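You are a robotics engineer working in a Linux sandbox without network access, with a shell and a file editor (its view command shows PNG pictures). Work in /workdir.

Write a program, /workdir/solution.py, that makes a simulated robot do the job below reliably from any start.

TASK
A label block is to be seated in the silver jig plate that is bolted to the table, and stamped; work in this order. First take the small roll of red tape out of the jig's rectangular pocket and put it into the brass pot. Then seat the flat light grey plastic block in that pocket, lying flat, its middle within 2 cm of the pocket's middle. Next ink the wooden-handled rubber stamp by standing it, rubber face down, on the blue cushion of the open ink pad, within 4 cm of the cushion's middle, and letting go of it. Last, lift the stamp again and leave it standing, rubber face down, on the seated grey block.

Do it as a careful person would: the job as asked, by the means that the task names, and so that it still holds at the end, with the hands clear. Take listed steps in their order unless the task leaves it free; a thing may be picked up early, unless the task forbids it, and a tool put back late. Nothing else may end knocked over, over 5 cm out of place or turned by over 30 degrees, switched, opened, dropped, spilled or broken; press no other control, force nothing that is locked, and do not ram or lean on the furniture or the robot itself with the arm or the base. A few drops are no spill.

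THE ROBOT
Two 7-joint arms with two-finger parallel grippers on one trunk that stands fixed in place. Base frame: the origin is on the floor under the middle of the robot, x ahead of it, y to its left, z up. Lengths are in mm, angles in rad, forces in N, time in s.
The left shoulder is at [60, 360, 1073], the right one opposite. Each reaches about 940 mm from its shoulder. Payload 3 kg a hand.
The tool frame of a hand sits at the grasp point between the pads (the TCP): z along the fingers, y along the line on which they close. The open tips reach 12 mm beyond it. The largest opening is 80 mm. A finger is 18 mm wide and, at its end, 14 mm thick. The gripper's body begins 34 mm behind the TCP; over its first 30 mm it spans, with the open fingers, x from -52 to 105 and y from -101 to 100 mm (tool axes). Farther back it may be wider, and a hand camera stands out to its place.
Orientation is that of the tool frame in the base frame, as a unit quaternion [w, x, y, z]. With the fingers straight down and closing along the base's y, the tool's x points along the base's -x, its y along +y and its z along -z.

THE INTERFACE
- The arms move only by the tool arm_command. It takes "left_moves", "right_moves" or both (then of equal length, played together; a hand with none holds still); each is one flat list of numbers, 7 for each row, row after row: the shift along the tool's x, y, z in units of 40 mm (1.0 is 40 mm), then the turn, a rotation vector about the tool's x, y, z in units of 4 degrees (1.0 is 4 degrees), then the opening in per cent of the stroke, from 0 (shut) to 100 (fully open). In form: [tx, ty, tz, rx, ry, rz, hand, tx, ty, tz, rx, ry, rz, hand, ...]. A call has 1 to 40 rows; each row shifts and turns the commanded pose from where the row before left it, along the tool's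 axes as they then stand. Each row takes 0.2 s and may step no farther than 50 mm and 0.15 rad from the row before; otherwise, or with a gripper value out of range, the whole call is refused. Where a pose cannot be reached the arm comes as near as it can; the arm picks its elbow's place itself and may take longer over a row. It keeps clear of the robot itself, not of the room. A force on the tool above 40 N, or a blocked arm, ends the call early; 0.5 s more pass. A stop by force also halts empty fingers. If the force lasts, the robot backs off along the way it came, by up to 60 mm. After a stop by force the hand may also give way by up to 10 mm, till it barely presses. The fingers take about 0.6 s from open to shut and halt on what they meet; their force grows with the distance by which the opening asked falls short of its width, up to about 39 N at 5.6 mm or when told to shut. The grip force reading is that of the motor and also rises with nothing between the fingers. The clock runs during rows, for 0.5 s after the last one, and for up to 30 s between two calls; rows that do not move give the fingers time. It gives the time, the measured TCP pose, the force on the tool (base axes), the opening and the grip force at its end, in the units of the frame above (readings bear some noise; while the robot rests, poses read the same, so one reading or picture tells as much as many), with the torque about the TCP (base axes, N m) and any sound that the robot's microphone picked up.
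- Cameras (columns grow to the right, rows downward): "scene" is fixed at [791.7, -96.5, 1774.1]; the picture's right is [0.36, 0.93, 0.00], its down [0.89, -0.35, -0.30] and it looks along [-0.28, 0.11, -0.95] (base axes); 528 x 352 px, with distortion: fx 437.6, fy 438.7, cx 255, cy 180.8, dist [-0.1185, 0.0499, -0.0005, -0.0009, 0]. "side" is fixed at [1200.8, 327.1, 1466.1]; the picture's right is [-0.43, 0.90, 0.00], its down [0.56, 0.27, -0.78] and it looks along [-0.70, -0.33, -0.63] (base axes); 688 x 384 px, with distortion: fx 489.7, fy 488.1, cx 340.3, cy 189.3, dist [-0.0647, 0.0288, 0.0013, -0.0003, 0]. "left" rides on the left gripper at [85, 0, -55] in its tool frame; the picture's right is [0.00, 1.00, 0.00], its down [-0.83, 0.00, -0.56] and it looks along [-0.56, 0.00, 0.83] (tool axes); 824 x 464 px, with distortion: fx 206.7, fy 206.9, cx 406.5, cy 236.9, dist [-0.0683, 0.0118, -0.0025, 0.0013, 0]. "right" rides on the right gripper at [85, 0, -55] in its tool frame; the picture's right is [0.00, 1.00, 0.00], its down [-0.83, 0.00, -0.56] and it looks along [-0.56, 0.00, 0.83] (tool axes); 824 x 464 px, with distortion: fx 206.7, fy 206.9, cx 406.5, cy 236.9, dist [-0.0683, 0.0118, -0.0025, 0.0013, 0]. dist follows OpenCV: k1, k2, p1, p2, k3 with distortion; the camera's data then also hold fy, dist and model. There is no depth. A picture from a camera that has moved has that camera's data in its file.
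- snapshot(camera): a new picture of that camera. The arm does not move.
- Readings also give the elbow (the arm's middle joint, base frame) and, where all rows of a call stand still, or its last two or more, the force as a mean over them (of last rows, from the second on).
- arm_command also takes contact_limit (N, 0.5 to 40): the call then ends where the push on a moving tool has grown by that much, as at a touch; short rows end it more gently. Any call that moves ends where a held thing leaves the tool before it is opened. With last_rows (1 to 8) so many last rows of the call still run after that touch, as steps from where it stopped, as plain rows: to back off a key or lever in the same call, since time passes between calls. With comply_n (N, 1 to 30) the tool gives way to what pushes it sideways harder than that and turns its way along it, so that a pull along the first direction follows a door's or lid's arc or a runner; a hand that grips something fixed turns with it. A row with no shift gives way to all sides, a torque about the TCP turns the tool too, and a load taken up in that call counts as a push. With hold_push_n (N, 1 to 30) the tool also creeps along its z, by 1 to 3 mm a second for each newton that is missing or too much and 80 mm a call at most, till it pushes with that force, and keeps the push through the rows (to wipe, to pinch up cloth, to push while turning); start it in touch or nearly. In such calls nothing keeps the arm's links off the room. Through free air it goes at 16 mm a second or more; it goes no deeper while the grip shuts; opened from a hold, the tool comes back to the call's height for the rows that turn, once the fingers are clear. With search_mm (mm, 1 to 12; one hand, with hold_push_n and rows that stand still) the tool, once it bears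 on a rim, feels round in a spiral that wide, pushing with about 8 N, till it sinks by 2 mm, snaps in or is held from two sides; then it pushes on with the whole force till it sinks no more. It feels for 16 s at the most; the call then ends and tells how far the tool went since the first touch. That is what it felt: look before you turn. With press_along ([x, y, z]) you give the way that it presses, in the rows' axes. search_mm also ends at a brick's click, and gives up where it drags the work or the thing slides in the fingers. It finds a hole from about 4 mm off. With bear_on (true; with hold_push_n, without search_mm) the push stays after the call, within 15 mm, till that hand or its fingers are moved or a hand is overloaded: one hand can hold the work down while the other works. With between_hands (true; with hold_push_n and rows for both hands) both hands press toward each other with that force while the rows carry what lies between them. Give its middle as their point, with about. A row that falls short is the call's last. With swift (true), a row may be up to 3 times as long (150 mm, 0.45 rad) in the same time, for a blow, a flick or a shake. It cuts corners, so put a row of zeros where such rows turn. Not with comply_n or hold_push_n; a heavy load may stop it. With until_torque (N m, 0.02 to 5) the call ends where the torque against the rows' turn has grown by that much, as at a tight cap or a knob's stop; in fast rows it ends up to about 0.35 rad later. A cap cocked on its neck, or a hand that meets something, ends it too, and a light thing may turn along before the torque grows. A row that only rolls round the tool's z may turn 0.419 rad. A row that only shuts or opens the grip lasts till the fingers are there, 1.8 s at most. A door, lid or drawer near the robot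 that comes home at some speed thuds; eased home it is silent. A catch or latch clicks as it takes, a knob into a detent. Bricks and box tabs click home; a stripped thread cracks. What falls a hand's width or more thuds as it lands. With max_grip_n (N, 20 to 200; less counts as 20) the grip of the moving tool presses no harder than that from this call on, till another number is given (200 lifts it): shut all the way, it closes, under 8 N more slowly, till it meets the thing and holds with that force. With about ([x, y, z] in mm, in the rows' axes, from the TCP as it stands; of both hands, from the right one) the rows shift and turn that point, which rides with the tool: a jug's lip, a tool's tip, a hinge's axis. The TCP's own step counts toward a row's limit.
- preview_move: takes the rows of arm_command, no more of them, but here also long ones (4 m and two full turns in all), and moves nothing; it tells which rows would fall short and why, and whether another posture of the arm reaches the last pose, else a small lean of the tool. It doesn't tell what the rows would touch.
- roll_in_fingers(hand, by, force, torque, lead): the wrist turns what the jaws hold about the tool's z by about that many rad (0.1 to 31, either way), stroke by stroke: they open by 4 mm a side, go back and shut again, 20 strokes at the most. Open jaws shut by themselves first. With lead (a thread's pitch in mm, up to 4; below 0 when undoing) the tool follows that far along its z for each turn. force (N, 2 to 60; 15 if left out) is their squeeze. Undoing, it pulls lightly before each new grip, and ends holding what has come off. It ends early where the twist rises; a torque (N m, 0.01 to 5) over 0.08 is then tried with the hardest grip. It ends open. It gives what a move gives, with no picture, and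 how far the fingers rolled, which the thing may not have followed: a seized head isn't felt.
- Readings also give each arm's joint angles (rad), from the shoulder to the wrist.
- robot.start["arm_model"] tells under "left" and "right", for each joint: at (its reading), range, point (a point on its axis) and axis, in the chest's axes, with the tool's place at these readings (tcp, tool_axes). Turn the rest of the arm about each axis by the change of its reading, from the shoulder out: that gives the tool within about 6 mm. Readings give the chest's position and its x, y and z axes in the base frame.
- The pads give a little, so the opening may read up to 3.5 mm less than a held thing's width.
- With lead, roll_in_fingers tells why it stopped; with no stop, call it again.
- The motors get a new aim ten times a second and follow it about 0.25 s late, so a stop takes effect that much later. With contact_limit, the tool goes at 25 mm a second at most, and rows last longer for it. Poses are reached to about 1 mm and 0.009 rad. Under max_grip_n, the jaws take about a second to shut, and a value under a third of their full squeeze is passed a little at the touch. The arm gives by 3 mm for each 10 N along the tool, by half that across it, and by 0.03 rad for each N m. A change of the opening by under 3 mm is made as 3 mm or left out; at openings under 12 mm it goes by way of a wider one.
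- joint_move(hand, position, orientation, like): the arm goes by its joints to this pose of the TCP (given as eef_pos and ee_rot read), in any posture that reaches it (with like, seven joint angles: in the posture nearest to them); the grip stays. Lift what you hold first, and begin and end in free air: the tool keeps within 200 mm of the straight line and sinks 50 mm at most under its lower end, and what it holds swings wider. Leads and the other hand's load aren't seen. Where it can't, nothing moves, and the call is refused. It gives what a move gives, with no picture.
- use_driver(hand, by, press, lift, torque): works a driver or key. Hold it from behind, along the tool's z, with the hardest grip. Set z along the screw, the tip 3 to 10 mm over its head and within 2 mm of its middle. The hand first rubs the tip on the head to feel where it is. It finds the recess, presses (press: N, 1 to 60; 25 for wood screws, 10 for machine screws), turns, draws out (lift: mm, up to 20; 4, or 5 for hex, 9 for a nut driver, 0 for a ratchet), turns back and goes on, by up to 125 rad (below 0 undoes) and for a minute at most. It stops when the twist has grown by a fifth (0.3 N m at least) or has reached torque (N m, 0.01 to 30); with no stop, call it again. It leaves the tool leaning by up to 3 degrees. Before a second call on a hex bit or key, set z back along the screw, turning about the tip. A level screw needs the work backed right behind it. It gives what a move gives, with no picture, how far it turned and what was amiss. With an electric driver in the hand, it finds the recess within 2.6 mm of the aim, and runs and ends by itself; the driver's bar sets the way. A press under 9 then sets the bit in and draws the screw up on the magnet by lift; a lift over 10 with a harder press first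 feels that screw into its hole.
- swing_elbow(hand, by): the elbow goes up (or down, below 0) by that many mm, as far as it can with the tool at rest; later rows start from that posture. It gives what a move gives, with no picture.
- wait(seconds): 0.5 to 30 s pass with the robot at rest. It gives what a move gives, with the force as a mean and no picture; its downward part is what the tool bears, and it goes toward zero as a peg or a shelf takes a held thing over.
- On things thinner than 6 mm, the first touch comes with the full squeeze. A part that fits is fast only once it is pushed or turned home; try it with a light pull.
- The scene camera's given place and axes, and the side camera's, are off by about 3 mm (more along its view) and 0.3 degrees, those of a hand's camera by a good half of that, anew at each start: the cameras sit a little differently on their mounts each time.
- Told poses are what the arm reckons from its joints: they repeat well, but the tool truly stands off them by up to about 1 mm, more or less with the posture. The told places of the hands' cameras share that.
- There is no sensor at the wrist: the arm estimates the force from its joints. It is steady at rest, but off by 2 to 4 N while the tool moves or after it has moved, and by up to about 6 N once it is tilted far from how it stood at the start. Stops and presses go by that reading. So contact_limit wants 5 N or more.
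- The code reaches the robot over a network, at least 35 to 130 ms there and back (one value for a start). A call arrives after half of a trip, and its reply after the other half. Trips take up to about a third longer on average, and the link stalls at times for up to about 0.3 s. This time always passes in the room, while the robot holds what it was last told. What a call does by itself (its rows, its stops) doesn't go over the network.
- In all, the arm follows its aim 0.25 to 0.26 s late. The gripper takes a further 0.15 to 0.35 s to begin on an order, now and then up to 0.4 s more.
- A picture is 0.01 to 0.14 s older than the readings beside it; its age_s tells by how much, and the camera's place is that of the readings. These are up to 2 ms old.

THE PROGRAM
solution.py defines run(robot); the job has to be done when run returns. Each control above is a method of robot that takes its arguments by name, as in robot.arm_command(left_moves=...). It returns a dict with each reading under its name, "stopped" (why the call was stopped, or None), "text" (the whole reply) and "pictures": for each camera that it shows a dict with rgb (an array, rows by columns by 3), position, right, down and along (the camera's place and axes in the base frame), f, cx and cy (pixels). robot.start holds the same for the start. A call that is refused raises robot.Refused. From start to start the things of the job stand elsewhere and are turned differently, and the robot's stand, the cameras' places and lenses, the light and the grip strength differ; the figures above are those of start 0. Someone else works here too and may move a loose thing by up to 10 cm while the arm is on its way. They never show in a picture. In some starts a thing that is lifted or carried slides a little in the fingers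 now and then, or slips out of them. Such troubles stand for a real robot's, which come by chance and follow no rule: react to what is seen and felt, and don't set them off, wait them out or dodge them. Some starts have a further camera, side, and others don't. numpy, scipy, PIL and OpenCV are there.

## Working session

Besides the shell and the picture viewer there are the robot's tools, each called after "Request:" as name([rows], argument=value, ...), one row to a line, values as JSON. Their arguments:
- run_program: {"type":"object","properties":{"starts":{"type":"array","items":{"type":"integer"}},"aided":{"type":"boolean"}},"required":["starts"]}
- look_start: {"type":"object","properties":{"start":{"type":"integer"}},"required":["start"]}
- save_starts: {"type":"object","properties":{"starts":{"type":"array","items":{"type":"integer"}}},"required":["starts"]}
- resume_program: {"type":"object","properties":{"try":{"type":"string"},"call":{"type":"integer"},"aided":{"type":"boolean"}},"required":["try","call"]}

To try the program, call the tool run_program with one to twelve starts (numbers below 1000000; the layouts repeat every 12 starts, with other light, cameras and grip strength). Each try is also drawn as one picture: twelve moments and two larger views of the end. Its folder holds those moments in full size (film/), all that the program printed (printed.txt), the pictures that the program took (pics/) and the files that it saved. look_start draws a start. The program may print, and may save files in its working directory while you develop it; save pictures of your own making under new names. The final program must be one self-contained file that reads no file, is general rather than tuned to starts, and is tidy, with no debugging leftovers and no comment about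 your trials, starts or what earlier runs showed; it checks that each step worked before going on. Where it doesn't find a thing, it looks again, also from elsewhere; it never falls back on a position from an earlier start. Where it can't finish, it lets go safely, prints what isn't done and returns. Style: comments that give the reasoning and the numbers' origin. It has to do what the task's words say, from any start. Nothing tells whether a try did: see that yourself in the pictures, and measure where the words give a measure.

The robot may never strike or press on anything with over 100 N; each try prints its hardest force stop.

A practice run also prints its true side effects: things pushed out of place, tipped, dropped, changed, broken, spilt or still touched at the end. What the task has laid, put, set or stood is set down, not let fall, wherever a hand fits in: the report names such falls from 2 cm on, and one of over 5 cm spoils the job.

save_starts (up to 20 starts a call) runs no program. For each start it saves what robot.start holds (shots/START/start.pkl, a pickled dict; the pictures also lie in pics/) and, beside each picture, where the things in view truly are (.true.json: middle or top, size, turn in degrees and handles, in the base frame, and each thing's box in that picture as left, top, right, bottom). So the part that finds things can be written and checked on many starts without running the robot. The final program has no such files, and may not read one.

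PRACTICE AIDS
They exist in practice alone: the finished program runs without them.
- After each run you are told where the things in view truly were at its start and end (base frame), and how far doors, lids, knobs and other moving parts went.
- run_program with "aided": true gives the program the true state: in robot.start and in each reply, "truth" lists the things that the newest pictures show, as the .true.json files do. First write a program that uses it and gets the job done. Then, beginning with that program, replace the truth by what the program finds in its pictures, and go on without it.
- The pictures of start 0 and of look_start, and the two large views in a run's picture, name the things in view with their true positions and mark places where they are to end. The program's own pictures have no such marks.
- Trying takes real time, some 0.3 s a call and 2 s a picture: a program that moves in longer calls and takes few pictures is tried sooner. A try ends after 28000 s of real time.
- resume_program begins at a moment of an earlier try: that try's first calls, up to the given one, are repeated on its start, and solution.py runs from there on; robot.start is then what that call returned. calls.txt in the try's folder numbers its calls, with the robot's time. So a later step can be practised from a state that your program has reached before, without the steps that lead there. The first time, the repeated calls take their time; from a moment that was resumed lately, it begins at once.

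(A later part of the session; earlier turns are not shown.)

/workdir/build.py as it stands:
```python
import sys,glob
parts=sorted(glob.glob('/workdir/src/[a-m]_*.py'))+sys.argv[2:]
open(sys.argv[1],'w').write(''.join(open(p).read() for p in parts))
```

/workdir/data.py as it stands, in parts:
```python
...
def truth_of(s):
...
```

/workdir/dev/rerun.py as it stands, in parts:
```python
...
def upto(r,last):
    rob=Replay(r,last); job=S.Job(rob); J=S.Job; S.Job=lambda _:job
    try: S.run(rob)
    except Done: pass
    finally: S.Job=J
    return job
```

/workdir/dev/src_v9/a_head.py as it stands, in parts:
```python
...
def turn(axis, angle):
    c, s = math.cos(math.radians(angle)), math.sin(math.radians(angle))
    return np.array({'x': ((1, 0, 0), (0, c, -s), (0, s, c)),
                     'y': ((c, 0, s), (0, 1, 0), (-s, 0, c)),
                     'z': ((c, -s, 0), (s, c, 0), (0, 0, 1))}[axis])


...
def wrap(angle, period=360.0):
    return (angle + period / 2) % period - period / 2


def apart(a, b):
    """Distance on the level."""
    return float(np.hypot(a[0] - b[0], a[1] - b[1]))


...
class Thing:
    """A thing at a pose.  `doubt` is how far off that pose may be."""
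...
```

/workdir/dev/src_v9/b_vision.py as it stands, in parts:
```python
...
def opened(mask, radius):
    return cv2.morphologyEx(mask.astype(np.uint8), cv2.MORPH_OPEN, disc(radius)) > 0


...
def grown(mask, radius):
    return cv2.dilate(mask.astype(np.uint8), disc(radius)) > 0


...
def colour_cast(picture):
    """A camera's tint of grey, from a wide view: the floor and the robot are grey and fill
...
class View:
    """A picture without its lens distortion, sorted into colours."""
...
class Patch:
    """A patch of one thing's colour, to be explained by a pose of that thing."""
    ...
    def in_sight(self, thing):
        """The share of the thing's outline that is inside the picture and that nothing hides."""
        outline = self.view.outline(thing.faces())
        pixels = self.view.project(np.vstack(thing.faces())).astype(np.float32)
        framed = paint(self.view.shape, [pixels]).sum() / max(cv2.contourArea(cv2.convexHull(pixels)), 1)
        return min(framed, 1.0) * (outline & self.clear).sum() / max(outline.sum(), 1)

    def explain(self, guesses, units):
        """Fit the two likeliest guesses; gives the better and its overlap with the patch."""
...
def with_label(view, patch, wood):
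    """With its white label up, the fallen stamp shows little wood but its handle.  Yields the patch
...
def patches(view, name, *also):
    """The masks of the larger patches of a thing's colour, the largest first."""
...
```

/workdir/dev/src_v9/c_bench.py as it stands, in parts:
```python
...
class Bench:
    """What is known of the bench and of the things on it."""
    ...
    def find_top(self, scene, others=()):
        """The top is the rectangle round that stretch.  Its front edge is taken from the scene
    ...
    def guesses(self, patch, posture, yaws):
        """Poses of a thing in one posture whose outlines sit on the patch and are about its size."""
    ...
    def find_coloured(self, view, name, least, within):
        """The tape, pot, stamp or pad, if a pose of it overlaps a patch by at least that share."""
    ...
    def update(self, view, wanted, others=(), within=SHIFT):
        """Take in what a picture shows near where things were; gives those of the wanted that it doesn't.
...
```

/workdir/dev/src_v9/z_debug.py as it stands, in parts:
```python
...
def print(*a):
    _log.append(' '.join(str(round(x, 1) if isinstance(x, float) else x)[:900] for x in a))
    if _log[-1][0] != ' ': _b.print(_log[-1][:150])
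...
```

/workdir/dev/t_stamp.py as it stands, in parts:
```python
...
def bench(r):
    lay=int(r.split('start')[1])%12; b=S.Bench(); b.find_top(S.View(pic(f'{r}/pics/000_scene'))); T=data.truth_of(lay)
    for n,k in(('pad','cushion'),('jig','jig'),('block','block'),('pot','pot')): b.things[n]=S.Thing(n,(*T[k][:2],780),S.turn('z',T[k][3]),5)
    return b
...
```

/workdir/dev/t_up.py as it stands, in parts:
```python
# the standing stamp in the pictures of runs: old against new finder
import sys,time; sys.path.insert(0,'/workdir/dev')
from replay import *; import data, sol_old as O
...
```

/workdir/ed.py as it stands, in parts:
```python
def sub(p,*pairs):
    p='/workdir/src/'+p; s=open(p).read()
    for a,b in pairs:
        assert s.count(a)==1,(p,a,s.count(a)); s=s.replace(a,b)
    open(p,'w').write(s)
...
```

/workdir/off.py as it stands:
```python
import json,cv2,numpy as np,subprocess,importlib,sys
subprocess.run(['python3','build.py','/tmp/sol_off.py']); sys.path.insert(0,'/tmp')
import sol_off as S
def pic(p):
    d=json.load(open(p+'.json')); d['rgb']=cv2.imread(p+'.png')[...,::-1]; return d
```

View /tmp/m.png

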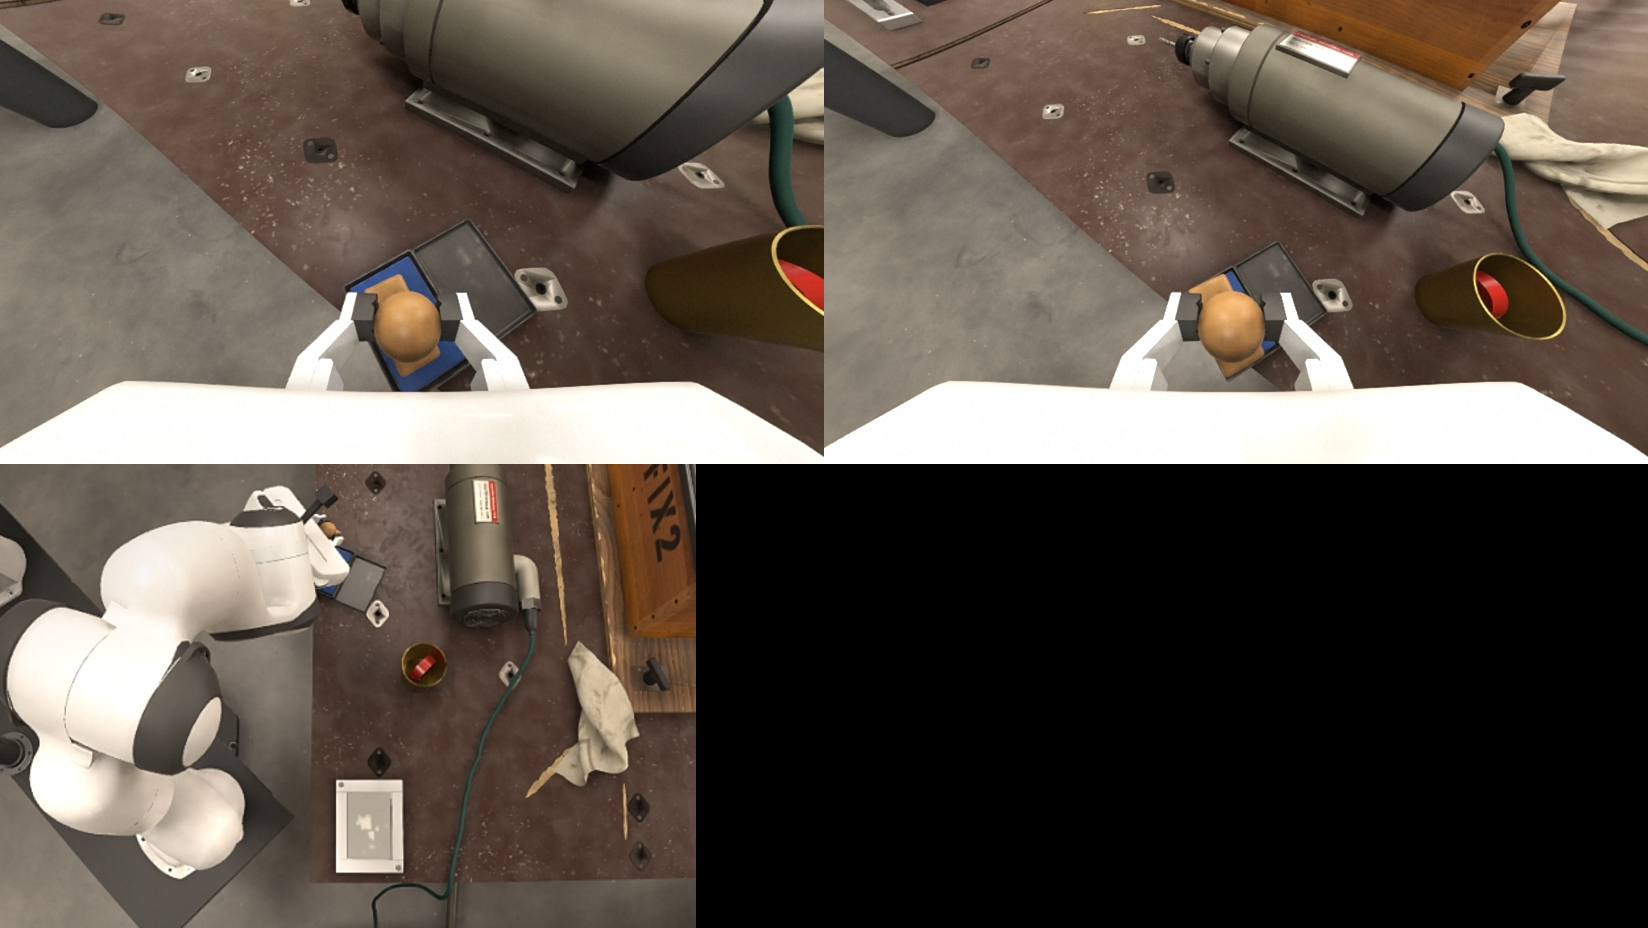

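```bash
cd /workdir; cat src/b_vision.py
```

```text
# ---------------------------------------------------------------- pictures

def disc(radius):
    size = 2 * max(int(round(radius)), 1) + 1
    return cv2.getStructuringElement(cv2.MORPH_ELLIPSE, (size, size))


def opened(mask, radius):
    return cv2.morphologyEx(mask.astype(np.uint8), cv2.MORPH_OPEN, disc(radius)) > 0


def closed(mask, radius):
    return cv2.morphologyEx(mask.astype(np.uint8), cv2.MORPH_CLOSE, disc(radius)) > 0


def grown(mask, radius):
    return cv2.dilate(mask.astype(np.uint8), disc(radius)) > 0


def paint(shape, outlines):
    """A mask of the convex hulls of sets of pixel positions."""
    mask = np.zeros(shape, np.uint8)
    for points in outlines:
        hull = cv2.convexHull(np.round(np.clip(points, -4000, 4000) * 16).astype(np.int32))
        cv2.fillConvexPoly(mask, hull, 1, cv2.LINE_8, 4)
    return mask


def tints(rgb):
    """Logs of red and of blue over green, which shading leaves alone."""
    log = np.log(rgb + 4)
    return log[..., ::2] - log[..., 1:2]


def colour_cast(picture):
    """A camera's tint of grey, from a wide view: the floor and the robot are grey and fill
    about half of it, so theirs is the commonest tint.  Dark and clipped pixels tell nothing."""
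    rgb = cv2.GaussianBlur(np.asarray(picture['rgb'], np.float32), (0, 0), 0.6)
    found = tints(rgb[(rgb[..., 1] > 60) & (rgb.max(axis=2) < 250)])
    counts, edges, _ = np.histogram2d(*found.T, bins=200, range=[(-0.5, 0.5)] * 2)
    peak = np.unravel_index(np.argmax(cv2.GaussianBlur(counts, (0, 0), 5.0)), counts.shape)
    return ((edges[:-1] + edges[1:]) / 2)[list(peak)]


class View:
    """A picture without its lens distortion, sorted into colours."""

    BORDER = 30  # straightening pushes the picture's corners outward

    def __init__(self, picture, cast, own_parts=()):
        self.at = np.array(picture['position'], float)
        self.axes = np.array([picture[key] for key in ('right', 'down', 'along')], float)
        lens = np.array([[picture['f'], 0, picture['cx']],
                         [0, picture.get('fy', picture['f']), picture['cy']], [0, 0, 1]])
        self.lens = lens + [[0, 0, self.BORDER], [0, 0, self.BORDER], [0, 0, 0]]
        raw = np.asarray(picture['rgb'], np.float32)
        self.shape = tuple(side + 2 * self.BORDER for side in raw.shape[:2])
        maps = cv2.initUndistortRectifyMap(lens, np.array(picture.get('dist', [0.0] * 5)), None,
                                           self.lens, self.shape[::-1], cv2.CV_32FC1)
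        rgb = cv2.remap(raw, *maps, cv2.INTER_LINEAR, borderMode=cv2.BORDER_REPLICATE)
        self.seen = cv2.remap(np.ones(raw.shape[:2], np.uint8), *maps, cv2.INTER_NEAREST) > 0
        self.sort_colours(cv2.GaussianBlur(rgb, (0, 0), 0.6), cast)
        if len(own_parts):
            self.seen &= ~grown(self.outline(own_parts), 3)

    def sort_colours(self, rgb, cast):
        tint = (tints(rgb) - cast).astype(np.float32)
        self.light, red, yellow = rgb[..., 1], tint[..., 0], -tint[..., 1]
        self.table = (red > 0.07) & (red < 0.42) & (yellow < 0.8 * red)
        self.grey = (np.hypot(red, yellow) < 0.09) | (rgb.min(axis=2) > 215)
        # Blur spreads the tape's strong red over a dark ground: its outline is where that has halved.
        excess = rgb[..., 0] - rgb[..., 1]
        self.colour = {
            'tape': (red > 0.42) & (yellow < 0.5 * red) & (excess > 0.5 * cv2.dilate(excess, disc(3))),
            'pot': (yellow > 0.35) & (red > 0.1 * yellow) & (red < 0.42 * yellow),
            'stamp': (yellow > 0.18) & (red > 0.42 * yellow) & (red < 1.1 * yellow),
            'pad': (yellow < -0.2) & (red < -0.08),
        }

    def depth(self, points):
        return (points - self.at) @ self.axes[2]

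    def project(self, points):
        local = (points - self.at) @ self.axes.T @ self.lens.T
        return local[..., :2] / np.maximum(local[..., 2:], 1.0)

    def at_height(self, pixel, z):
        """Where the ray through a pixel meets a level, or None."""
        ray = np.linalg.solve(self.lens, [pixel[0], pixel[1], 1.0]) @ self.axes
        run = (z - self.at[2]) / ray[2]
        return self.at + run * ray if run > 0 else None

    def sample(self, image, points):
        """The image's values where a grid of points appears, 0 outside."""
        pixels = self.project(points).astype(np.float32)
        pixels[self.depth(points) < 5] = -9
        return cv2.remap(image.astype(np.float32), pixels, None, cv2.INTER_LINEAR)

    def outline(self, parts):
        return paint(self.shape, [self.project(part) for part in parts]) > 0

    def grain(self, point):
        """The width of one pixel on a level face at that point."""
        offset = point - self.at
        distance = np.linalg.norm(offset)
        slant = distance / max(abs(offset[2]), 1.0)
        return distance * np.sqrt(slant) / self.lens[0, 0]


def fit(view, weight, posed, units, size=160):
    """Move a shape till its outline holds the most weight.

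    `posed` turns a vector of changes into a Thing, and `units` are the first
    steps.  The picture is enlarged to `size` pixels across the shape, so that
    the outline settles on fractions of a pixel.
    """
    pixels = view.project(np.vstack(posed(np.zeros(len(units))).faces()))
    low, high = pixels.min(axis=0), pixels.max(axis=0)
    span = max(high - low) + 4
    scale, corner = size / span, low - 0.4 * span
    width, height = np.ceil((high - low + 0.8 * span) * scale).astype(int)
    crop = cv2.warpAffine(weight, np.column_stack([np.eye(2), -corner]) * scale, (width, height))

    def loss(steps):
        thing = posed(steps * units)
        face, fringe = [paint(crop.shape, [(view.project(part) - corner) * scale for part in parts])
                        for parts in (thing.faces(), thing.parts(FRINGES))]
        return -float(np.dot(crop.ravel(), (face | fringe & (crop > 0)).ravel())) / scale ** 2

    steps = np.zeros(len(units))
    for stride in (1.0, 0.3):
        simplex = steps + np.vstack([np.zeros(len(units)), stride * np.eye(len(units))])
        best = minimize(loss, steps, method='Nelder-Mead', options={
            'initial_simplex': simplex, 'xatol': 0.02, 'fatol': np.inf, 'maxfev': 200})
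        steps = best.x
    return posed(steps * units), -best.fun


def sliding(thing):
    """The poses of a thing that is shifted and turned on what it stands on."""
    def posed(change):
        axes = turn('z', change[2]) @ thing.axes if len(change) > 2 else thing.axes
        return Thing(thing.name, thing.at + [change[0], change[1], 0.0], axes)
    return posed


def centroid(mask):
    moments = cv2.moments(mask.astype(np.uint8), True)
    return np.array([moments['m10'], moments['m01']]) / max(moments['m00'], 1.0)


class Patch:
    """A patch of one thing's colour, to be explained by a pose of that thing."""

    def __init__(self, view, name, mask):
        self.view, self.name = view, name
        hull = paint(view.shape, [np.argwhere(mask)[:, ::-1]]) > 0
        # Of a convex thing the bore, or what stands in or on it, counts too.
        self.mask = (hull if len(FACES[name]) == 1 else binary_fill_holes(mask)) & view.seen
        self.middle = centroid(self.mask)
        # Other coloured things may stand in front, so they count neither way; nor does the stamp's white label.
        others = np.any([opened(other, 2) for other in view.colour.values()], axis=0)
        self.clear = view.seen & (self.mask | ~others)
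        self.open = self.clear & (self.mask | ~(hull & view.grey))
        self.weight = cv2.GaussianBlur((self.mask - 0.5).astype(np.float32) * self.open, (0, 0), 1.5)

    def overlap(self, thing):
        outline = (self.view.outline(thing.faces()) & self.open
                   | self.view.outline(thing.parts(FRINGES)) & self.mask)
        return (outline & self.mask).sum() / max((outline | self.mask).sum(), 1)

    def in_sight(self, thing):
        """The share of the thing's outline that is inside the picture and that nothing hides."""
        outline = self.view.outline(thing.faces())
        pixels = self.view.project(np.vstack(thing.faces())).astype(np.float32)
        framed = paint(self.view.shape, [pixels]).sum() / max(cv2.contourArea(cv2.convexHull(pixels)), 1)
        return min(framed, 1.0) * (outline & self.clear).sum() / max(outline.sum(), 1)

    def explain(self, guesses, units):
        """Fit the two likeliest guesses; gives the better and its overlap with the patch."""
        def gain(thing):
            return self.weight[self.view.outline(thing.faces())].sum()
        fits = [fit(self.view, self.weight, sliding(guess), np.array(units))
                for guess in sorted(guesses, key=gain, reverse=True)[:2]]
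        thing = max(fits, key=lambda found: found[1])[0]
        return thing, self.overlap(thing)


def with_label(view, patch, wood):
    """With its white label up, the fallen stamp shows little wood but its handle.  Yields the patch
    joined with each smaller white one that it meets, and with the base's ends, which are within 34 mm."""
    area = patch.sum()  # the handle's is 34 mm squared
    wood = wood & (cv2.distanceTransform((~patch).astype(np.uint8), cv2.DIST_L2, 5) < np.sqrt(area))
    white = view.grey & (view.light > np.median(view.light[patch]))
    _, labels, stats, _ = cv2.connectedComponentsWithStats(white.astype(np.uint8))
    for label in np.unique(labels[grown(patch, 3)]):
        if 0.1 * area < stats[label, cv2.CC_STAT_AREA] < area:
            yield closed(wood | (labels == label), 2)
    if wood.sum() > 1.03 * area:  # on the pale jig the label can't be told
        yield wood


def patches(view, name, *also):
    """The masks of the larger patches of a thing's colour, the largest first."""
    mask = np.any([view.colour[key] for key in (name, *also)], axis=0) & view.seen
    if name == 'stamp':  # the tape's core and the pot's fringe have the colour of wood
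        mask &= ~closed(opened(view.colour['tape'], 1), 8) & ~grown(opened(view.colour['pot'], 2), 2)
    if name == 'pot':  # glare can bleach its floor and leave a thin ring round that
        mask |= binary_fill_holes(closed(mask, 2)) & (view.light > 200)
    mask = opened(mask, 1)
    _, labels, stats, _ = cv2.connectedComponentsWithStats(grown(mask, 2).astype(np.uint8))
    for label in 1 + np.argsort(-stats[1:, cv2.CC_STAT_AREA])[:12]:
        patch = mask & (labels == label)
        if patch.sum() >= 30:
            yield patch
            if name == 'stamp':
                yield from with_label(view, patch, mask)


def fit_plate(view, guess):
    """Settle the jig's or the block's upper face on its bright outline.

    The weight is brightness less its local mean, so only outlines count and
    a bright neighbour or the floor behind doesn't draw the face away.
    """
    for blur in (6.0, 2.0):  # mm: first to catch the outline, then to be exact
        inside = view.outline(guess.faces()) & view.seen
        around = grown(inside, 20) & view.table & view.seen
        if inside.sum() < 50 or around.sum() < 50:
            return None
        dark, pale = np.median(view.light[around]), np.percentile(view.light[inside], 35)
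        level = np.clip((view.light - dark) / max(pale - dark, 20.0), 0, 1)
        seen = view.seen.astype(np.float32)
        sigma = max(blur * view.lens[0, 0] / view.depth(guess.at), 1.0)
        fine, broad = [cv2.GaussianBlur(level * seen, (0, 0), s) / (cv2.GaussianBlur(seen, (0, 0), s) + 1e-3)
                       for s in (0.5 * sigma, 1.5 * sigma)]
        guess, _ = fit(view, (fine - broad) * seen, sliding(guess), np.array([blur, blur, blur / 2]), 360)
    return guess
```

```bash
cd /workdir; cat dev/rerun.py; cat src/z_debug.py | head -110; ls shots | tr '\n' ' '
```

```text
# replays a debug run's replies into the program, offline
import sys,glob,pickle; sys.path.insert(0,'/workdir')
from off import *
np.set_printoptions(precision=1,suppress=True,linewidth=200)
class Done(BaseException): pass
class Replay:
    class Refused(Exception): pass
    def __init__(s,r,last):
        s.start=pickle.load(open(f"shots/{r.split('start')[1]}/start.pkl",'rb')); s.calls=pickle.load(open(f'{r}/calls.pkl','rb')); s.n=0; s.last=last
        s.pics=iter([f[:-4] for f in sorted(glob.glob(f'{r}/pics/*.png')) if '/000_' not in f])
    def __getattr__(s,k):
        def g(**kw):
            if s.n>=s.last: raise Done
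            n,kind,_,x=s.calls[s.n]; s.n+=1; assert kind==k,(n,kind,k)
            if k=='snapshot': return {'pictures':{kw['camera']:pic(next(s.pics))}}
            return {**x,'text':'ok'}
        return g
def upto(r,last):
    rob=Replay(r,last); job=S.Job(rob); J=S.Job; S.Job=lambda _:job
    try: S.run(rob)
    except Done: pass
    finally: S.Job=J
    return job

# ======================= debug only
import time as _time, pickle as _pickle, builtins as _b
np.set_printoptions(precision=1, suppress=True, linewidth=220)
_TN = {'tape': 'insulating tape', 'pot': 'brass oil pot', 'block': 'plastic test coupon', 'jig': 'pocket of the coupon jig', 'stamp': 'rubber stamp', 'pad': 'ink pad'}
_S = {'truth': [], 'n': 0, 't': 0, 'pics': [], 'calls': []}
def _true(name):
    for t in _S['truth'] or []:
        if t['name'] == _TN[name] and (('top' in t) == (name in ('jig', 'pad'))): return t
class _Robot:
    def __init__(s, robot): s.r = robot; s.start = robot.start; s.Refused = robot.Refused; _S['truth'] = robot.start.get('truth')
    def __getattr__(s, k):
        f = getattr(s.r, k)
        def g(**kw):
            r = f(**kw); _S['n'] += 1; _S['t'] = r.get('time_s', _S['t'])
            _S['calls'].append((_S['n'], k, kw, {q: v for q, v in r.items() if q.startswith(('left_', 'right_')) or q == 'stopped'}))
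            if k == 'snapshot':
                _S['truth'] = r.get('truth'); _S['pic'] = r['pictures'][kw['camera']]
                _S['pics'].append((_S['n'], kw['camera'], _S['pic']['position'], {n: _true(n) for n in _TN}))
                for n in _TN:
                    t = _true(n)
                    if t:
                        c = np.array(t.get('centre', t.get('top'))); o = _S.get(n)
                        if o is None or np.linalg.norm(o - c) > 1.5: print(f"      true {n} {c} yaw {t['yaw']:.0f} tilt {t.get('tilt', 0):.0f}  [{_S['n']}]"); _S[n] = c
            if k == 'joint_move': print(f"      hop {kw['hand']} off {np.degrees(np.abs(np.array(r[kw['hand'] + '_joint angles']) - kw['like']).max()):.0f}")
            if r.get('stopped') and 'as much as was asked' not in r['stopped']: print('      STOP', _S['n'], r['stopped'])
            if k == 'arm_command' and 'sound' in r['text'].lower(): print('      SOUND', _S['n'], [l for l in r['text'].split('\n') if 'sound' in l.lower()])
            return r
        return g
_update = Bench.update
def _upd(self, view, wanted, others=(), **k):
    old = dict(self.things); found = _update(self, view, wanted, others, **k); out = ''
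    for n in NAMES:
        th = self.things.get(n)
        if th is not None and th is not old.get(n):
            t = _true(n); out += f' | {n}'
            if t:
                c = np.array(t.get('centre', t.get('top'))); mid = th.at + th.axes @ [0, 0, 39 if n == 'stamp' else 0]
                out += f" e{(mid - c)[:2]}" + (f" {wrap(th.yaw - t['yaw'], 180):.1f}d" if n not in ('pot', 'tape') else '')
            else: out += f' {th.at} {th.yaw:.0f}'
            out += f" ±{th.doubt:.0f}" + ('' if th.upright else ' LYING')
    print(f"    see[{_S['n']}]{out}", *(['MISSING', found] if found else []))
    return found
Bench.update = _upd
def _trace(cls, name):
    f = getattr(cls, name)
    def g(self, *a, **k):
        print(f"  > {name} [{_S['n']}] t={_S['t']:.0f}", *[x.side if isinstance(x, Arm) else x for x in a if isinstance(x, (str, np.ndarray, Arm, int))], *([a[1][1]] if name == 'lay' else [a[0].at, a[0].yaw] if name == 'probe' else []))
        return f(self, *a, **k)
    setattr(cls, name, g)
for _n in ('transfer', 'pick', 'set_down', 'probe', 'scoop', 'lay', 'settle_block', 'survey', 'put_away', 'draw_out'): _trace(Job, _n)
def _guard(name):
    f = getattr(Job, name)
    def g(self):
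        try: return f(self)
        except Setback: raise
        except Exception:
            import traceback; print('CRASH', traceback.format_exc()[-900:]); raise
    setattr(Job, name, g)
for _n in ('step', 'begin', 'survey', 'back_off'): _guard(_n)
_ch = Arm.check_hold
def _check(self, view):
    h0 = self.held; _ch(self, view); h = self.held; t = _true(h.name); th = in_room(h, self.pose)
    e = th.at + th.axes @ [0, 0, 39 if h.name == 'stamp' else 0] - t['centre'] if t else None
    print(f"    hold {h.name}", f"moved {h.at - h0.at} {np.degrees(np.arcsin((h.axes @ h0.axes.T)[0, 2])):.1f}d" if h is not h0 else '', f"err {e} tilt {np.degrees(np.arccos(min(abs(th.axes[2, 2]), 1))):.0f} true {t and t['tilt']}")
Arm.check_hold = _check
_feel = Arm.feel
def _f(self, pose, force=6.0):
    r = _feel(self, pose, force)
    if r: print(f"    touch [{_S['n']}] short by {self.pose[:3] - pose[:3]}")
    return r
Arm.feel = _f
_move = Arm.move
def _m(self, *poses, **k):
    q = self.chain.follow(self.joints, [self.pose, *poses], Obstacles([(0, np.zeros(GRID.shape[:2]))], 0)) if len(poses) > 4 else None
    _move(self, *poses, **k)
    if q is not None and np.abs(q - self.joints).max() > 0.2: print('      MODEL', np.degrees(q).round(), np.degrees(self.joints).round())
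Arm.move = _m
_rub = Job.rub
def _r(self, arm, *poses):
    print(f"    rub dz {arm.pose[2] - poses[-1][2]:.1f} by {(poses[-1] - arm.pose)[[0, 1, 3]]}"); _rub(self, arm, *poses)
Job.rub = _r
_foj = Bench.find_on_jig
def _fj(self, view):
    th = _foj(self, view); t = _true('block'); j = self.things['jig']
    print('    on jig', j.local(th.at)[:2], round(wrap(th.yaw - j.yaw, 180), 1), 'err', t and (th.at - t['centre'])[:2]); return th
Bench.find_on_jig = _fj
_log = []
def print(*a):
    _log.append(' '.join(str(round(x, 1) if isinstance(x, float) else x)[:900] for x in a))
    if _log[-1][0] != ' ': _b.print(_log[-1][:150])
_run = run
def run(robot):
    try: _run(_Robot(robot))
    except Exception:
        import traceback; print(traceback.format_exc()[-900:])
    print('END t', _S['t'], 'calls', _S['n'], 'cpu', round(_time.process_time()))
    open('log.txt', 'w').write('\n'.join(_log) + '\n'); _pickle.dump(_S['pics'], open('pics.pkl', 'wb')); _pickle.dump(_S['calls'], open('calls.pkl', 'wb'))
_bip = Bench.block_in_place
def _bi(self, view):
    r = _bip(self, view); t = _true('block'); print(f"    under hand[{_S['n']}]", r, 'off', t and (self.things['block'].at - t['centre'])[:2]); return r
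Bench.block_in_place = _bi
0 1 10 1000 1040 1041 1042 1043 1044 1045 1046 1047 1048 1049 1050 1051 11 12 123456 13 14 15 16 17 18 19 2 20 2003 21 22 23 234567 24 25 26 27 28 29 3 30 3000 3001 3002 3003 3004 3005 3006 3007 3008 3009 3010 3011 3012 3013 3014 3015 3016 3017 3018 3019 3020 3021 3022 3023 3024 3025 3026 3027 3028 3029 3030 3031 3032 3033 3034 3035 3036 3037 3038 3039 3040 3041 3042 3043 3044 3045 3046 3047 3048 3049 3050 3051 3052 3053 3054 3055 3056 3057 3058 3059 3060 3061 3062 3063 3064 3065 3066 3067 3068 3069 3070 3071 3072 3073 3074 3075 3076 3077 3078 3079 3080 3081 3082 3083 3084 3085 3086 3087 3088 3089 3090 3091 3092 3093 3094 3095 3096 3097 3098 31 32 33 34 345678 35 36 37 38 39 4 456789 5 567893 6 6214 7 77777 8 88888 9 99999 
```

Request:
save_starts(starts=[5009])

```text
shots/5009: start.pkl, pics/000_scene.true.json, pics/000_right.true.json, pics/000_left.true.json, pics/000_side.true.json
```

```bash
cd /workdir; cat src/d_arm.py
```

```text
# ---------------------------------------------------------------- the arms
# A hand's pose is (x, y, z, yaw, pitch, roll).  With all angles 0 the fingers
# point down and the camera is on the side toward -x.  Pitch leans the fingers
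# about their closing line, above 0 with the camera under; roll tips that line.

FINGERS_DOWN = np.diag([-1.0, 1.0, -1.0])
STROKE, TIP = 80.0, 12.0
CAMERA = np.array([85.0, 0.0, -55.0])


def pose_at(point, yaw, pitch=0.0, roll=0.0):
    return np.array([*point, yaw, pitch, roll], float)


def axes_of(pose):
    return turn('z', pose[3]) @ turn('y', -pose[4]) @ turn('x', -pose[5]) @ FINGERS_DOWN


def pose_of(point, axes):
    lean = axes @ FINGERS_DOWN
    return pose_at(point, bearing(lean[:, 0]), bearing((np.hypot(*lean[:2, 0]), lean[2, 0])),
                   -bearing((lean[2, 2], lean[2, 1])))


def shifted(pose, offset):
    return pose + [*offset, 0, 0, 0]


def placed(points, pose):
    return points @ axes_of(pose).T + pose[:3]


def between(start, end, step, angle):
    """Poses from start (left out) to end, no more than a step and an angle apart."""
    change = end - start
    count = int(np.ceil(max(np.linalg.norm(change[:3]) / step, np.linalg.norm(change[3:]) / angle, 1)))
    return [start + change * (index + 1) / count for index in range(count)]


def in_hand(thing, pose):
    axes = axes_of(pose)
    return Thing(thing.name, (thing.at - pose[:3]) @ axes, axes.T @ thing.axes)


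def in_room(held, pose):
    return Thing(held.name, placed(held.at, pose), axes_of(pose) @ held.axes)


def hand_for(held, at, axes):
    """The hand's pose that brings what it holds to that place and attitude."""
    hand = axes @ held.axes.T
    return pose_of(at - hand @ held.at, hand)


def finger_parts(gap):
    """Both fingers in the tool's frame: 14 mm thick at the tip, 27 at the root."""
    return [np.vstack([lattice((-9, 9), side * (gap / 2 + np.array([0, 14])), [TIP]),
                       lattice((-13, 13), side * (gap / 2 + np.array([0, 27])), [-34])])
            for side in (-1, 1)]


# The underside of the gripper, its box at the back, the camera, the flange's socket, and the wrist.
HAND = np.vstack([lattice((-28, 0, 28), np.linspace(-101, 101, 13), (-36, -66)),
                  lattice([-53], (-30, 0, 30), (-46, -76)),
                  lattice((55, 80, 103), (-22, 0, 22), (-54, -84)),
                  lattice((-28, 0, 28), (-92, -70, 70, 92), (-92, -115, -138)),
                  lathe((50, -105), (55, -140), (85, -175), (100, -215))])


@functools.lru_cache
def hand_points(gap):
    return np.vstack([HAND, *finger_parts(gap), *[(part[:4] + part[4:]) / 2 for part in finger_parts(gap)]])


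class Chain:
    """The joints of one arm, from the robot's own model of it.

    The arm places its elbow by the least change of its joints at each step.
    Doing the same here foretells where its wrist and forearm will be.
    """

    THICKNESS = 58.0  # the radius of the forearm and the wrist

    def __init__(self, start, side):
        model, chest = start['arm_model'][side], np.array(start['chest axes'])
        self.points = np.vstack([model['point'], model['tcp']]) @ chest + start['chest position']
        self.axes = np.array(model['axis']) @ chest
        self.tool = (np.array(model['tool_axes']) @ chest).T
        self.at = np.array(model['at'])
        self.low, self.high = np.array(model['range']).T
        # Half stretched with the fingers down: the elbow straight up, then swung out to either side.
        upright = np.array([0.0, 0.3, 0.0, 1.9, 0.0, np.pi - 2.2, (self.low[6] + self.high[6]) / 2])
        pose, self.stances = self.pose(upright), [upright]
        for swing in (0.6, -0.6, 1.2, -1.2):
            joints = upright
            for _ in range(6):
                joints = self.solve(joints + swing / 6 * np.array([1, 0, -1, 0, 0, 0, 0]), pose)
            self.stances.append(joints)

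    def frames(self, joints):
        """The places of the seven joints and the TCP, the joints' axes, and the tool's."""
        turns = Rotation.from_rotvec(self.axes * (joints - self.at)[:, None]).as_matrix()
        turns = np.array(list(itertools.accumulate(turns, np.matmul)))
        links = np.einsum('nij,nj->ni', turns, np.diff(self.points, axis=0))
        return (np.cumsum([self.points[0], *links], axis=0),
                np.einsum('nij,nj->ni', turns, self.axes), turns[-1] @ self.tool)

    def pose(self, joints):
        points, _, tool = self.frames(joints)
        return pose_of(points[7], tool)

    def clearance(self, joints, obstacles):
        """Of the forearm and the wrist, where the forearm bulges 70 mm along the sixth joint's axis."""
        points, axes, tool = self.frames(joints)
        forearm = np.linspace(points[5], points[3], 5)
        balls = np.vstack([forearm, forearm[:2] + 70 * axes[5], forearm[:2] - 70 * axes[5],
                           points[7] - 207 * tool[:, 2]])
        return obstacles.clearance(balls) - self.THICKNESS

    def solve(self, joints, pose):
        """Joint angles near these for a pose nearby, or None."""
        goal = axes_of(pose)
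        for _ in range(6):
            points, axes, tool = self.frames(joints)
            error = np.append((pose[:3] - points[7]) / 1000, Rotation.from_matrix(goal @ tool.T).as_rotvec())
            if np.abs(error).max() < 0.002:
                return joints
            rates = np.hstack([np.cross(axes, points[7] - points[:7]) / 1000, axes])
            joints = joints + rates @ np.linalg.solve(rates.T @ rates + 1e-5 * np.eye(6), error)
        return None

    def follow(self, joints, poses, obstacles, spare=0.0):
        """The joint angles at the end of a path that begins at these; None if on the way a joint
        comes to its stop or has to whip round, or a link comes too near to something.

        A plan keeps something to spare, so that it still holds from a slightly different posture.
        """
        room = min(8 + 8 * spare, self.clearance(joints, obstacles) - 3)
        low, high = self.low + 0.03 + 0.09 * spare, self.high - 0.03 - 0.09 * spare
        low, high = np.minimum(low, joints - 0.02), np.maximum(high, joints + 0.02)
        for start, end in zip(poses, poses[1:]):
            for pose in between(start, end, 40.0, 10.0):
                last, joints = joints, self.solve(joints, pose)
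                if (joints is None or np.abs(joints - last).max() > 0.8 - 0.3 * spare
                        or (joints < low).any() or (joints > high).any() or self.clearance(joints, obstacles) < room):
                    return None
        return joints


class Arm:
    """One arm: its reach, its rows and its camera."""

    def __init__(self, robot, side):
        self.robot, self.side, self.reading = robot, side, robot.start
        self.sign = 1 if side == 'left' else -1
        self.chain = Chain(robot.start, side)
        self.shoulder = self.chain.points[0]
        self.opening = STROKE
        self.held = None   # the thing in the fingers, in the tool's frame
        self.shunned = []  # poses that it has failed to get to
        self.cast = colour_cast(robot.start['pictures'][side])
        self.mount = np.zeros(3)  # how far its camera sits from where it is said to, in the tool's frame

    @property
    def gap(self):
        return self.reading[self.side + '_finger_gap']

    @property
    def joints(self):
        return np.array(self.reading[self.side + '_joint angles'])

    @property
    def pose(self):
        w, x, y, z = self.reading[self.side + '_ee_rot']
        return self.wound(pose_of(self.reading[self.side + '_eef_pos'],
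                                  Rotation.from_quat([x, y, z, w]).as_matrix()))

    # -- what it can do

    def twist(self, pose):
        """The last joint's turn from the middle of its range, which is 164 degrees each way."""
        return wrap(pose[3] - bearing(pose[:3] - self.shoulder) + 45 * self.sign)

    def wound(self, pose):
        """The same pose, its yaw counted so that no move passes the last joint's stop."""
        middle = bearing(pose[:3] - self.shoulder) - 45 * self.sign
        return pose_at(pose[:3], middle + self.twist(pose), *pose[4:])

    def wrist(self, pose):
        """By the arm's model it lies 207 mm behind the TCP and 88 to the side, about toward the shoulder."""
        along = axes_of(pose)[:, 2]
        behind = pose[:3] - 207 * along
        side = self.shoulder - behind
        side -= along * (side @ along)
        return behind + 88 * side / np.linalg.norm(side)

    def slack(self, pose):
        """The reach to spare: the wrist gets from 230 to 719 mm from the shoulder."""
        distance = np.linalg.norm(self.wrist(pose) - self.shoulder)
        return min(719 - distance, distance - 230)

    def posture_for(self, poses, obstacles, spare=1.0):
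        """Joint angles, aloft over the first of these poses, from which the arm gets
        down to it, through the others and up again.  Or None."""
        top = self.aloft(poses[0])
        turned = np.zeros(7)
        turned[0] = np.radians(bearing(top[:3] - self.shoulder)) * self.chain.axes[0, 2]
        turned[6] = np.radians(self.twist(top)) * self.sign
        for stance in self.chain.stances:
            start = pose_at(self.chain.pose(stance + turned)[:3], top[3])
            joints = self.chain.follow(stance + turned, [start, top], obstacles)
            if joints is not None and self.chain.follow(
                    joints, [top, *poses, self.aloft(poses[-1])], obstacles, spare) is not None:
                return joints.tolist()
        return None

    def drift(self, path, obstacles):
        """How far the third joint, which swings the elbow out, is turned at the end of a path (rad)."""
        return abs(self.chain.follow(self.joints, [self.pose, *path], obstacles)[2])

    def aloft(self, pose):
        """A pose above this one, well within reach, from which a move by the joints is safe:
        it may sink 50 mm, the hand reaches 105 lower, and all on the bench is under 925."""
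        offset = pose[:3] - 207 * axes_of(pose)[:, 2] - self.shoulder
        distance = np.hypot(*offset[:2])
        shift = (np.clip(distance, 380, 640) - distance) * heading(bearing(offset))
        return shifted(pose, shift + max(1090 - pose[2], 0) * UP)

    # -- moving

    def rows(self, poses, step, angle):
        rows, last = [], self.pose
        for target in poses:
            for pose in between(last, target, step, angle):
                axes = axes_of(last)
                spin = Rotation.from_matrix(axes.T @ axes_of(pose)).as_rotvec(degrees=True)
                rows.append([*((pose - last)[:3] @ axes / 40), *(spin / 4), 100 * self.opening / STROKE])
                last = pose
        return rows

    def call(self, control, **arguments):
        try:
            return control(**arguments)
        except self.robot.Refused as refusal:
            raise Setback(f'the {self.side} arm refused: {refusal}') from refusal

    def fail(self, pose, reason):
        self.shunned.append(pose)
        raise Setback(f'the {self.side} arm does not get through: {reason}')

    def preview(self, path):
        """Ask the robot, which also knows its own body, before setting out."""
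        rows = self.rows([*path[:-1:max(len(path) // 12, 1)], path[-1]], 300.0, 45.0)
        text = self.call(self.robot.preview_move, **{self.side + '_moves': np.ravel(rows).tolist()})['text']
        if 'fall short' in text:
            self.fail(path[-1], text)

    def send(self, rows, **options):
        """Play the rows; gives the reason if they were cut short."""
        for first in range(0, len(rows), 40):
            moves = {self.side + '_moves': np.ravel(rows[first:first + 40]).tolist()}
            self.reading = self.call(self.robot.arm_command, **moves, **options)
            if self.reading['stopped']:
                break
        stopped = self.reading['stopped']
        if self.held and ('left the tool' in (stopped or '') or self.gap < 4):
            name, self.held = self.held.name, None
            raise Slip(f'the {name} slipped out of the fingers')
        return stopped

    def move(self, *poses, step=45.0, angle=7.0):
        """Go through the poses in free air."""
        stopped = self.send(self.rows(poses, step, angle))
        miss = self.pose - poses[-1]
        if stopped or np.linalg.norm(miss[:3]) > 8 or np.abs(wrap(miss[3:])).max() > 4:
            self.fail(poses[-1], stopped or 'it fell short')

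    def feel(self, pose, force=6.0):
        """Go slowly toward a pose; says whether the hand touched something on the way.  A stop comes
        0.25 s late, so the last 20 mm, where a touch is likeliest, are taken at 10 mm a second."""
        way = between(self.pose, pose, 2.0, 1.0)
        stopped = self.send(self.rows(way[1:-10:2] + way[-10:], 5.0, 2.5), contact_limit=force)
        if stopped and 'blocked' in stopped:
            self.fail(pose, stopped)
        return bool(stopped)

    def swing(self, pose, joints):
        """Go to a pose by the joints, into that posture."""
        x, y, z, w = Rotation.from_matrix(axes_of(pose)).as_quat().tolist()
        self.reading = self.call(self.robot.joint_move, hand=self.side, position=pose[:3].tolist(),
                                 orientation=[w, x, y, z], like=joints)
        if self.reading['stopped']:
            self.fail(pose, self.reading['stopped'])

    def set_gap(self, opening):
        self.opening = opening
        self.send([[0.0] * 6 + [100 * opening / STROKE]])

    # -- looking

    def body(self):
        """Convex parts that take in the upper arm, the forearm and the hand."""
        points, ball = self.chain.frames(self.joints)[0], lathe((55, -55), (80, 0), (55, 55))
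        behind = points[7] - 150 * axes_of(self.pose)[:, 2]
        return ([np.vstack([ball + start, ball + end]) for start, end in
                 ((points[0], points[3]), (points[3], points[5]), (points[5], behind))]
                + [placed(hand_points(round(self.gap)), self.pose)])

    def view(self):
        """A picture from the hand's camera, in which the hand itself counts as unseen."""
        picture = dict(self.robot.snapshot(camera=self.side)['pictures'][self.side])
        picture['position'] = picture['position'] + axes_of(self.pose) @ self.mount
        own = finger_parts(self.gap) + [lattice((-28, 15), (-101, 101), (-34, -50))]
        return View(picture, self.cast, [placed(part, self.pose) for part in own])

    def calibrate(self):
        """The camera sits up to 5 mm off its told place.  Find that from the open fingers: each black
        pad meets its pale finger 9.6 mm behind its face, along a side and then across its root."""
        corners = np.array([(9, 9.3, TIP), (9, 9.6, -3.7), (-9, 9.8, -3.7)]) + (0, self.gap / 2, 0)
        seam = np.vstack([np.linspace(start, end, 12)[2:-2] for start, end in zip(corners, corners[1:])])
        pale, black = [np.vstack([seam + (0, more, 0), (seam + (0, more, 0)) * (1, -1, 1)]) for more in (1, -1)]
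        view, best = self.view(), np.zeros(3)
        for steps in (np.arange(-7.0, 7.5), np.arange(-1.0, 1.1, 0.2)):
            shifts = best + lattice(steps, steps, steps)
            outside, inside = [view.sample(view.light, placed(points - shifts[:, None], self.pose))
                               for points in (pale, black)]
            best = shifts[np.argmax((outside - inside).sum(axis=1))]
        self.mount += best

    def check_hold(self, view):
        """See how the tape or the stamp lies in the fingers now: between the flat
        pads it can slide two ways and turn about the closing line."""
        pose, held = self.pose, self.held
        expected = view.outline(in_room(held, pose).parts())
        masks = [mask for mask in patches(view, held.name) if (mask & expected).any()]
        if not masks:
            return
        patch = Patch(view, held.name, max(masks, key=lambda mask: (mask & expected).sum()))

        def posed(change):
            out, aside, tilt = np.append(change, (0, 0))[:3]
            tilted = turn('y', tilt)
            return in_room(Thing(held.name, tilted @ held.at + [aside, 0, out], tilted @ held.axes), pose)

        # Held by its faces the tape shows only its rim, which tells no more than how far it has slid out.
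        by_faces = held.name == 'tape' and abs(held.axes[1, 2]) > 0.9
        thing, _ = fit(view, patch.weight, posed, np.array([3.0] if by_faces else [3.0, 3.0, 8.0]))
        # The grip is known to 2 mm, as well as this fit, so only a plainly better pose replaces it.
        # Glare can hide a part of the thing, so some of it has to show where it was not expected.
        stray = (patch.mask & ~grown(expected, 3)).sum() / patch.mask.sum()
        if stray > 0.005 and patch.overlap(thing) > max(patch.overlap(in_room(held, pose)) + 0.05, 0.87):
            self.held = in_hand(thing, pose)
```

```bash
cd /workdir; cat > /tmp/t.py <<'E'
import sys; sys.path.insert(0,'/workdir/dev')
from rerun import *
views=[]
U=S.Bench.update
def up(self,view,wanted,others=(),**k):
    views.append((view,wanted,dict(self.things))); return U(self,view,wanted,others,**k)
S.Bench.update=up
job=upto('runs/049_start5009',110)
for view,wanted,things in views[-3:]:
    print(wanted, things['pad'].at, things['pad'].yaw)
    job.bench.things.update(things)
    ms=list(S.patches(view,'pad'))
    print([m.sum() for m in ms])
    if not ms: continue
    for m in ms+[np.any(ms,axis=0)]:
        p=S.Patch(view,'pad',m); g=job.bench.guesses(p,np.eye(3),range(0,180,20))
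        if g:
            th,ov=p.explain(g,(6.,6.,10.)); print(m.sum(),th.at,th.yaw,round(ov,2),round(p.in_sight(th),2))
        else: print(m.sum(),'no guess')
E
OMP_NUM_THREADS=1 python3 /tmp/t.py; grep -n "true pad" runs/049_start5009/log.txt
```

```text
A setback: the pad is not where it was.
('pad',) [ 562.6 -189.1  780. ] -159.86479492390902
[np.int64(1165), np.int64(985)]
1165 [ 566.1 -191.8  780. ] 24.37066668663007 0.89 0.24
985 [ 513.9 -204.3  780. ] 22.9711794496242 0.92 0.16
2150 [ 561.7 -188.1  780. ] 16.071687235954073 0.94 0.74
['pad'] [ 562.6 -189.1  780. ] -159.86479492390902
[np.int64(198)]
198 no guess
198 no guess
['pad'] [ 562.6 -189.1  780. ] -159.86479492390902
[]
6:      true pad [ 560. -189.  794.] yaw -159 tilt 0  [1]
```

```bash
cd /workdir; ls dev | tr '\n' ' '; python3 - <<'E'
from ed import sub
sub('b_vision.py',("""    for label in 1 + np.argsort(-stats[1:, cv2.CC_STAT_AREA])[:12]:
        patch = mask & (labels == label)
        if patch.sum() >= 30:
            yield patch
            if name == 'stamp':
                yield from with_label(view, patch, mask)
""","""    pieces = [mask & (labels == label) for label in 1 + np.argsort(-stats[1:, cv2.CC_STAT_AREA])[:12]]
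    pieces = [piece for piece in pieces if piece.sum() >= 30]
    for piece in pieces:
        yield piece
        if name == 'stamp':
            yield from with_label(view, piece, mask)
    if name == 'pad':  # the stamp, held over the cushion, may leave only its corners to be seen
        yield from (np.any(pieces[:count], axis=0) for count in range(2, min(len(pieces), 4) + 1))
"""))
E
python3 build.py solution.py src/z_debug.py; cat off.py; cat dev/t_ink.py
```

```text
base.py clear.py final_candidate_1.py final_candidate_2.py ik1.py p1.py p2.py p3.py p4.py p5.py replay.py rerun.py src_v1 src_v2 src_v3 src_v4 src_v5 src_v6_draw src_v6_draw2 src_v7 src_v8 src_v9 stamp_shape.py stamp_shape2.py stamp_test.py t_absent.py t_block.py t_cal.py t_cast0.py t_cast1.py t_cov.py t_fault.py t_fault2.py t_fix.py t_hold.py t_hold2.py t_ink.py t_jig.py t_jig2.py t_lying.py t_pot.py t_quality.py t_reg.py t_stamp.py t_start.py t_start_sum.py t_touch.py t_two.py t_up.py unused.py x2.py x_force.py x_jig.py x_joints.py x_probe.py x_rub.py x_watch.py z_blind.py z_drop.py z_resume.py import json,cv2,numpy as np,subprocess,importlib,sys
subprocess.run(['python3','build.py','/tmp/sol_off.py']); sys.path.insert(0,'/tmp')
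import sol_off as S
def pic(p):
    d=json.load(open(p+'.json')); d['rgb']=cv2.imread(p+'.png')[...,::-1]; return d
# t_ink.py run start... : the hand's picture just after the release on the cushion, and the stamp's offset from the true cushion middle
import sys,glob; sys.path.insert(0,'/workdir')
from off import *; import data
run=sys.argv[1]; tiles=[]
for s in map(int,sys.argv[2:]):
    d=f'runs/{run}_start{s}/pics/'; T=data.truth_of(s%12); cast={k:S.colour_cast(pic(d+'000_'+k)) for k in('left','right','scene')}
    b=S.Bench(); sc=sorted(glob.glob(d+'*_scene.png')); b.find_top(S.View(pic(sc[2][:-4]),cast['scene']))
    b.update(S.View(pic(sc[-1][:-4]),cast['scene']),['pad'],within=np.inf); pad=b.things['pad']
    true=np.array(T['cushion'][:3]); moved=S.apart(pad.at,true)>20
    if not moved: pad=b.things['pad']=S.Thing('pad',(*true[:2],780),S.turn('z',T['cushion'][3]))
    found=[]
    for f in sorted(glob.glob(d+'*_left.png')+glob.glob(d+'*_right.png'))[12:]:
        p=pic(f[:-4])
        if S.apart(p['position'],pad.at)>260: continue
        v=S.View(p,cast[f[:-4].split('_')[-1]]); th=b.find_coloured(v,'stamp',0.75,np.inf)
        if th and th.upright and pad.covers(th.at,S.CUSHION): found.append((f,p,v,th))
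    if not found: print(s,'NOT SEEN ON PAD'); continue
    f,p,v,th=found[-1]; print(s,[x[0][-13:-4] for x in found],'offset',pad.local(th.at)[:2].round(1),'pad moved'*moved)
    c=(v.project(th.at+25*S.UP)-30).astype(int); im=cv2.copyMakeBorder(p['rgb'],200,200,200,200,cv2.BORDER_CONSTANT)
    t=cv2.resize(im[c[1]+60:c[1]+340,c[0]+60:c[0]+340],(330,330)); cv2.putText(t,str(s),(5,20),0,0.7,(255,255,255),2); tiles.append(t)
while len(tiles)%4: tiles.append(tiles[0]*0)
cv2.imwrite('/tmp/m.png',np.vstack([np.hstack(tiles[i:i+4]) for i in range(0,len(tiles),4)])[...,::-1])
```

```bash
cd /workdir; cat > dev/t_pad.py <<'E'
# pad found in hand views: with and without joining the pieces
import sys,glob; sys.path.insert(0,'/workdir')
from off import *; import data
P=S.patches
def single(view,name,*also):
    seen=np.zeros(view.shape,bool)
    for m in P(view,name,*also):
        if (m&seen).any(): return
        seen|=m; yield m
for d in sorted(sum([glob.glob(f'runs/{r}_start*') for r in sys.argv[1:]],[])):
    s=int(d.split('start')[1]); d+='/pics/'; T=data.truth_of(s%12); cast={k:S.colour_cast(pic(d+'000_'+k)) for k in('left','right','scene')}
    b=S.Bench(); sc=sorted(glob.glob(d+'*_scene.png')); b.find_top(S.View(pic(sc[2][:-4]),cast['scene']))
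    true=np.array(T['cushion'][:3]); out=[]
    for f in sorted(glob.glob(d+'*.png'))[4:]:
        k=f[:-4].split('_')[-1]; p=pic(f[:-4]); v=S.View(p,cast[k])
        if len(list(single(v,'pad')))<2: continue
        r=[]
        for S.patches in (single,P):
            b.things['pad']=S.Thing('pad',(*true[:2],780),S.turn('z',T['cushion'][3]))
            th=b.find_coloured(v,'pad',0.65,np.inf); r.append(th and (round(S.apart(th.at,true)),round(S.wrap(th.yaw-T['cushion'][3],180))))
        S.patches=P
        if r[0]!=r[1]: out.append((f[-13:-4],*r))
    print(s,out,flush=True)
E
(OMP_NUM_THREADS=1 python3 dev/t_pad.py 045 049 > /tmp/a.txt 2>&1 & sleep 5; OMP_NUM_THREADS=1 python3 dev/t_pad.py 046 030 > /tmp/b.txt 2>&1; wait); cat /tmp/a.txt /tmp/b.txt
```

```text
5000 [('/163_left', None, (576, -5))]
5001 []
5002 []
5003 [('030_right', None, (8, 10))]
5004 []
5005 []
5006 [('/068_left', None, (5, 1)), ('/173_left', None, (660, -48))]
5007 []
5008 []
5009 []
5010 []
5011 []
10 []
1002 []
3008 []
5009 [('127_right', None, (2, -2))]
6012 []
6113 []
6214 []
6618 []
1000 [('/173_left', None, (608, 26))]
1001 []
1002 []
1003 []
1004 []
1005 [('104_right', None, (2, 1)), ('119_right', None, (3, 2))]
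1006 []
1007 []
1008 []
1009 []
1010 []
1011 []
6012 []
6113 []
6214 []
6315 []
6416 []
6517 []
6618 []
6719 []
6820 []
6921 []
7022 []
7123 []
```

```bash
cd /workdir; python3 - <<'E'
from ed import sub
sub('b_vision.py',("""        yield from (np.any(pieces[:count], axis=0) for count in range(2, min(len(pieces), 4) + 1))
""","""        wood = grown(opened(view.colour['stamp'], 4), 5)
        corners = [piece for piece in pieces if (piece & wood).any()]
        if len(corners) > 1:
            yield np.any(corners, axis=0)
"""))
E
python3 build.py solution.py src/z_debug.py
(OMP_NUM_THREADS=1 python3 dev/t_pad.py 045 049 > /tmp/a.txt 2>&1 & sleep 5; OMP_NUM_THREADS=1 python3 dev/t_pad.py 046 030 > /tmp/b.txt 2>&1; wait); cat /tmp/a.txt /tmp/b.txt | grep -v '\[\]'
```

```text
5009 [('127_right', None, (2, -2))]
```

```bash
cd /workdir; python3 - <<'E'
from PIL import Image
fs=['030_start1005/pics/104_right','030_start1005/pics/119_right','045_start5000/pics/163_left','045_start5006/pics/173_left']
m=Image.new('RGB',(824*2,464*2))
for i,f in enumerate(fs): m.paste(Image.open(f'runs/{f}.png').convert('RGB'),(i%2*824,i//2*464))
m.save('/tmp/m.png')
E
```

```text
(no output)
```

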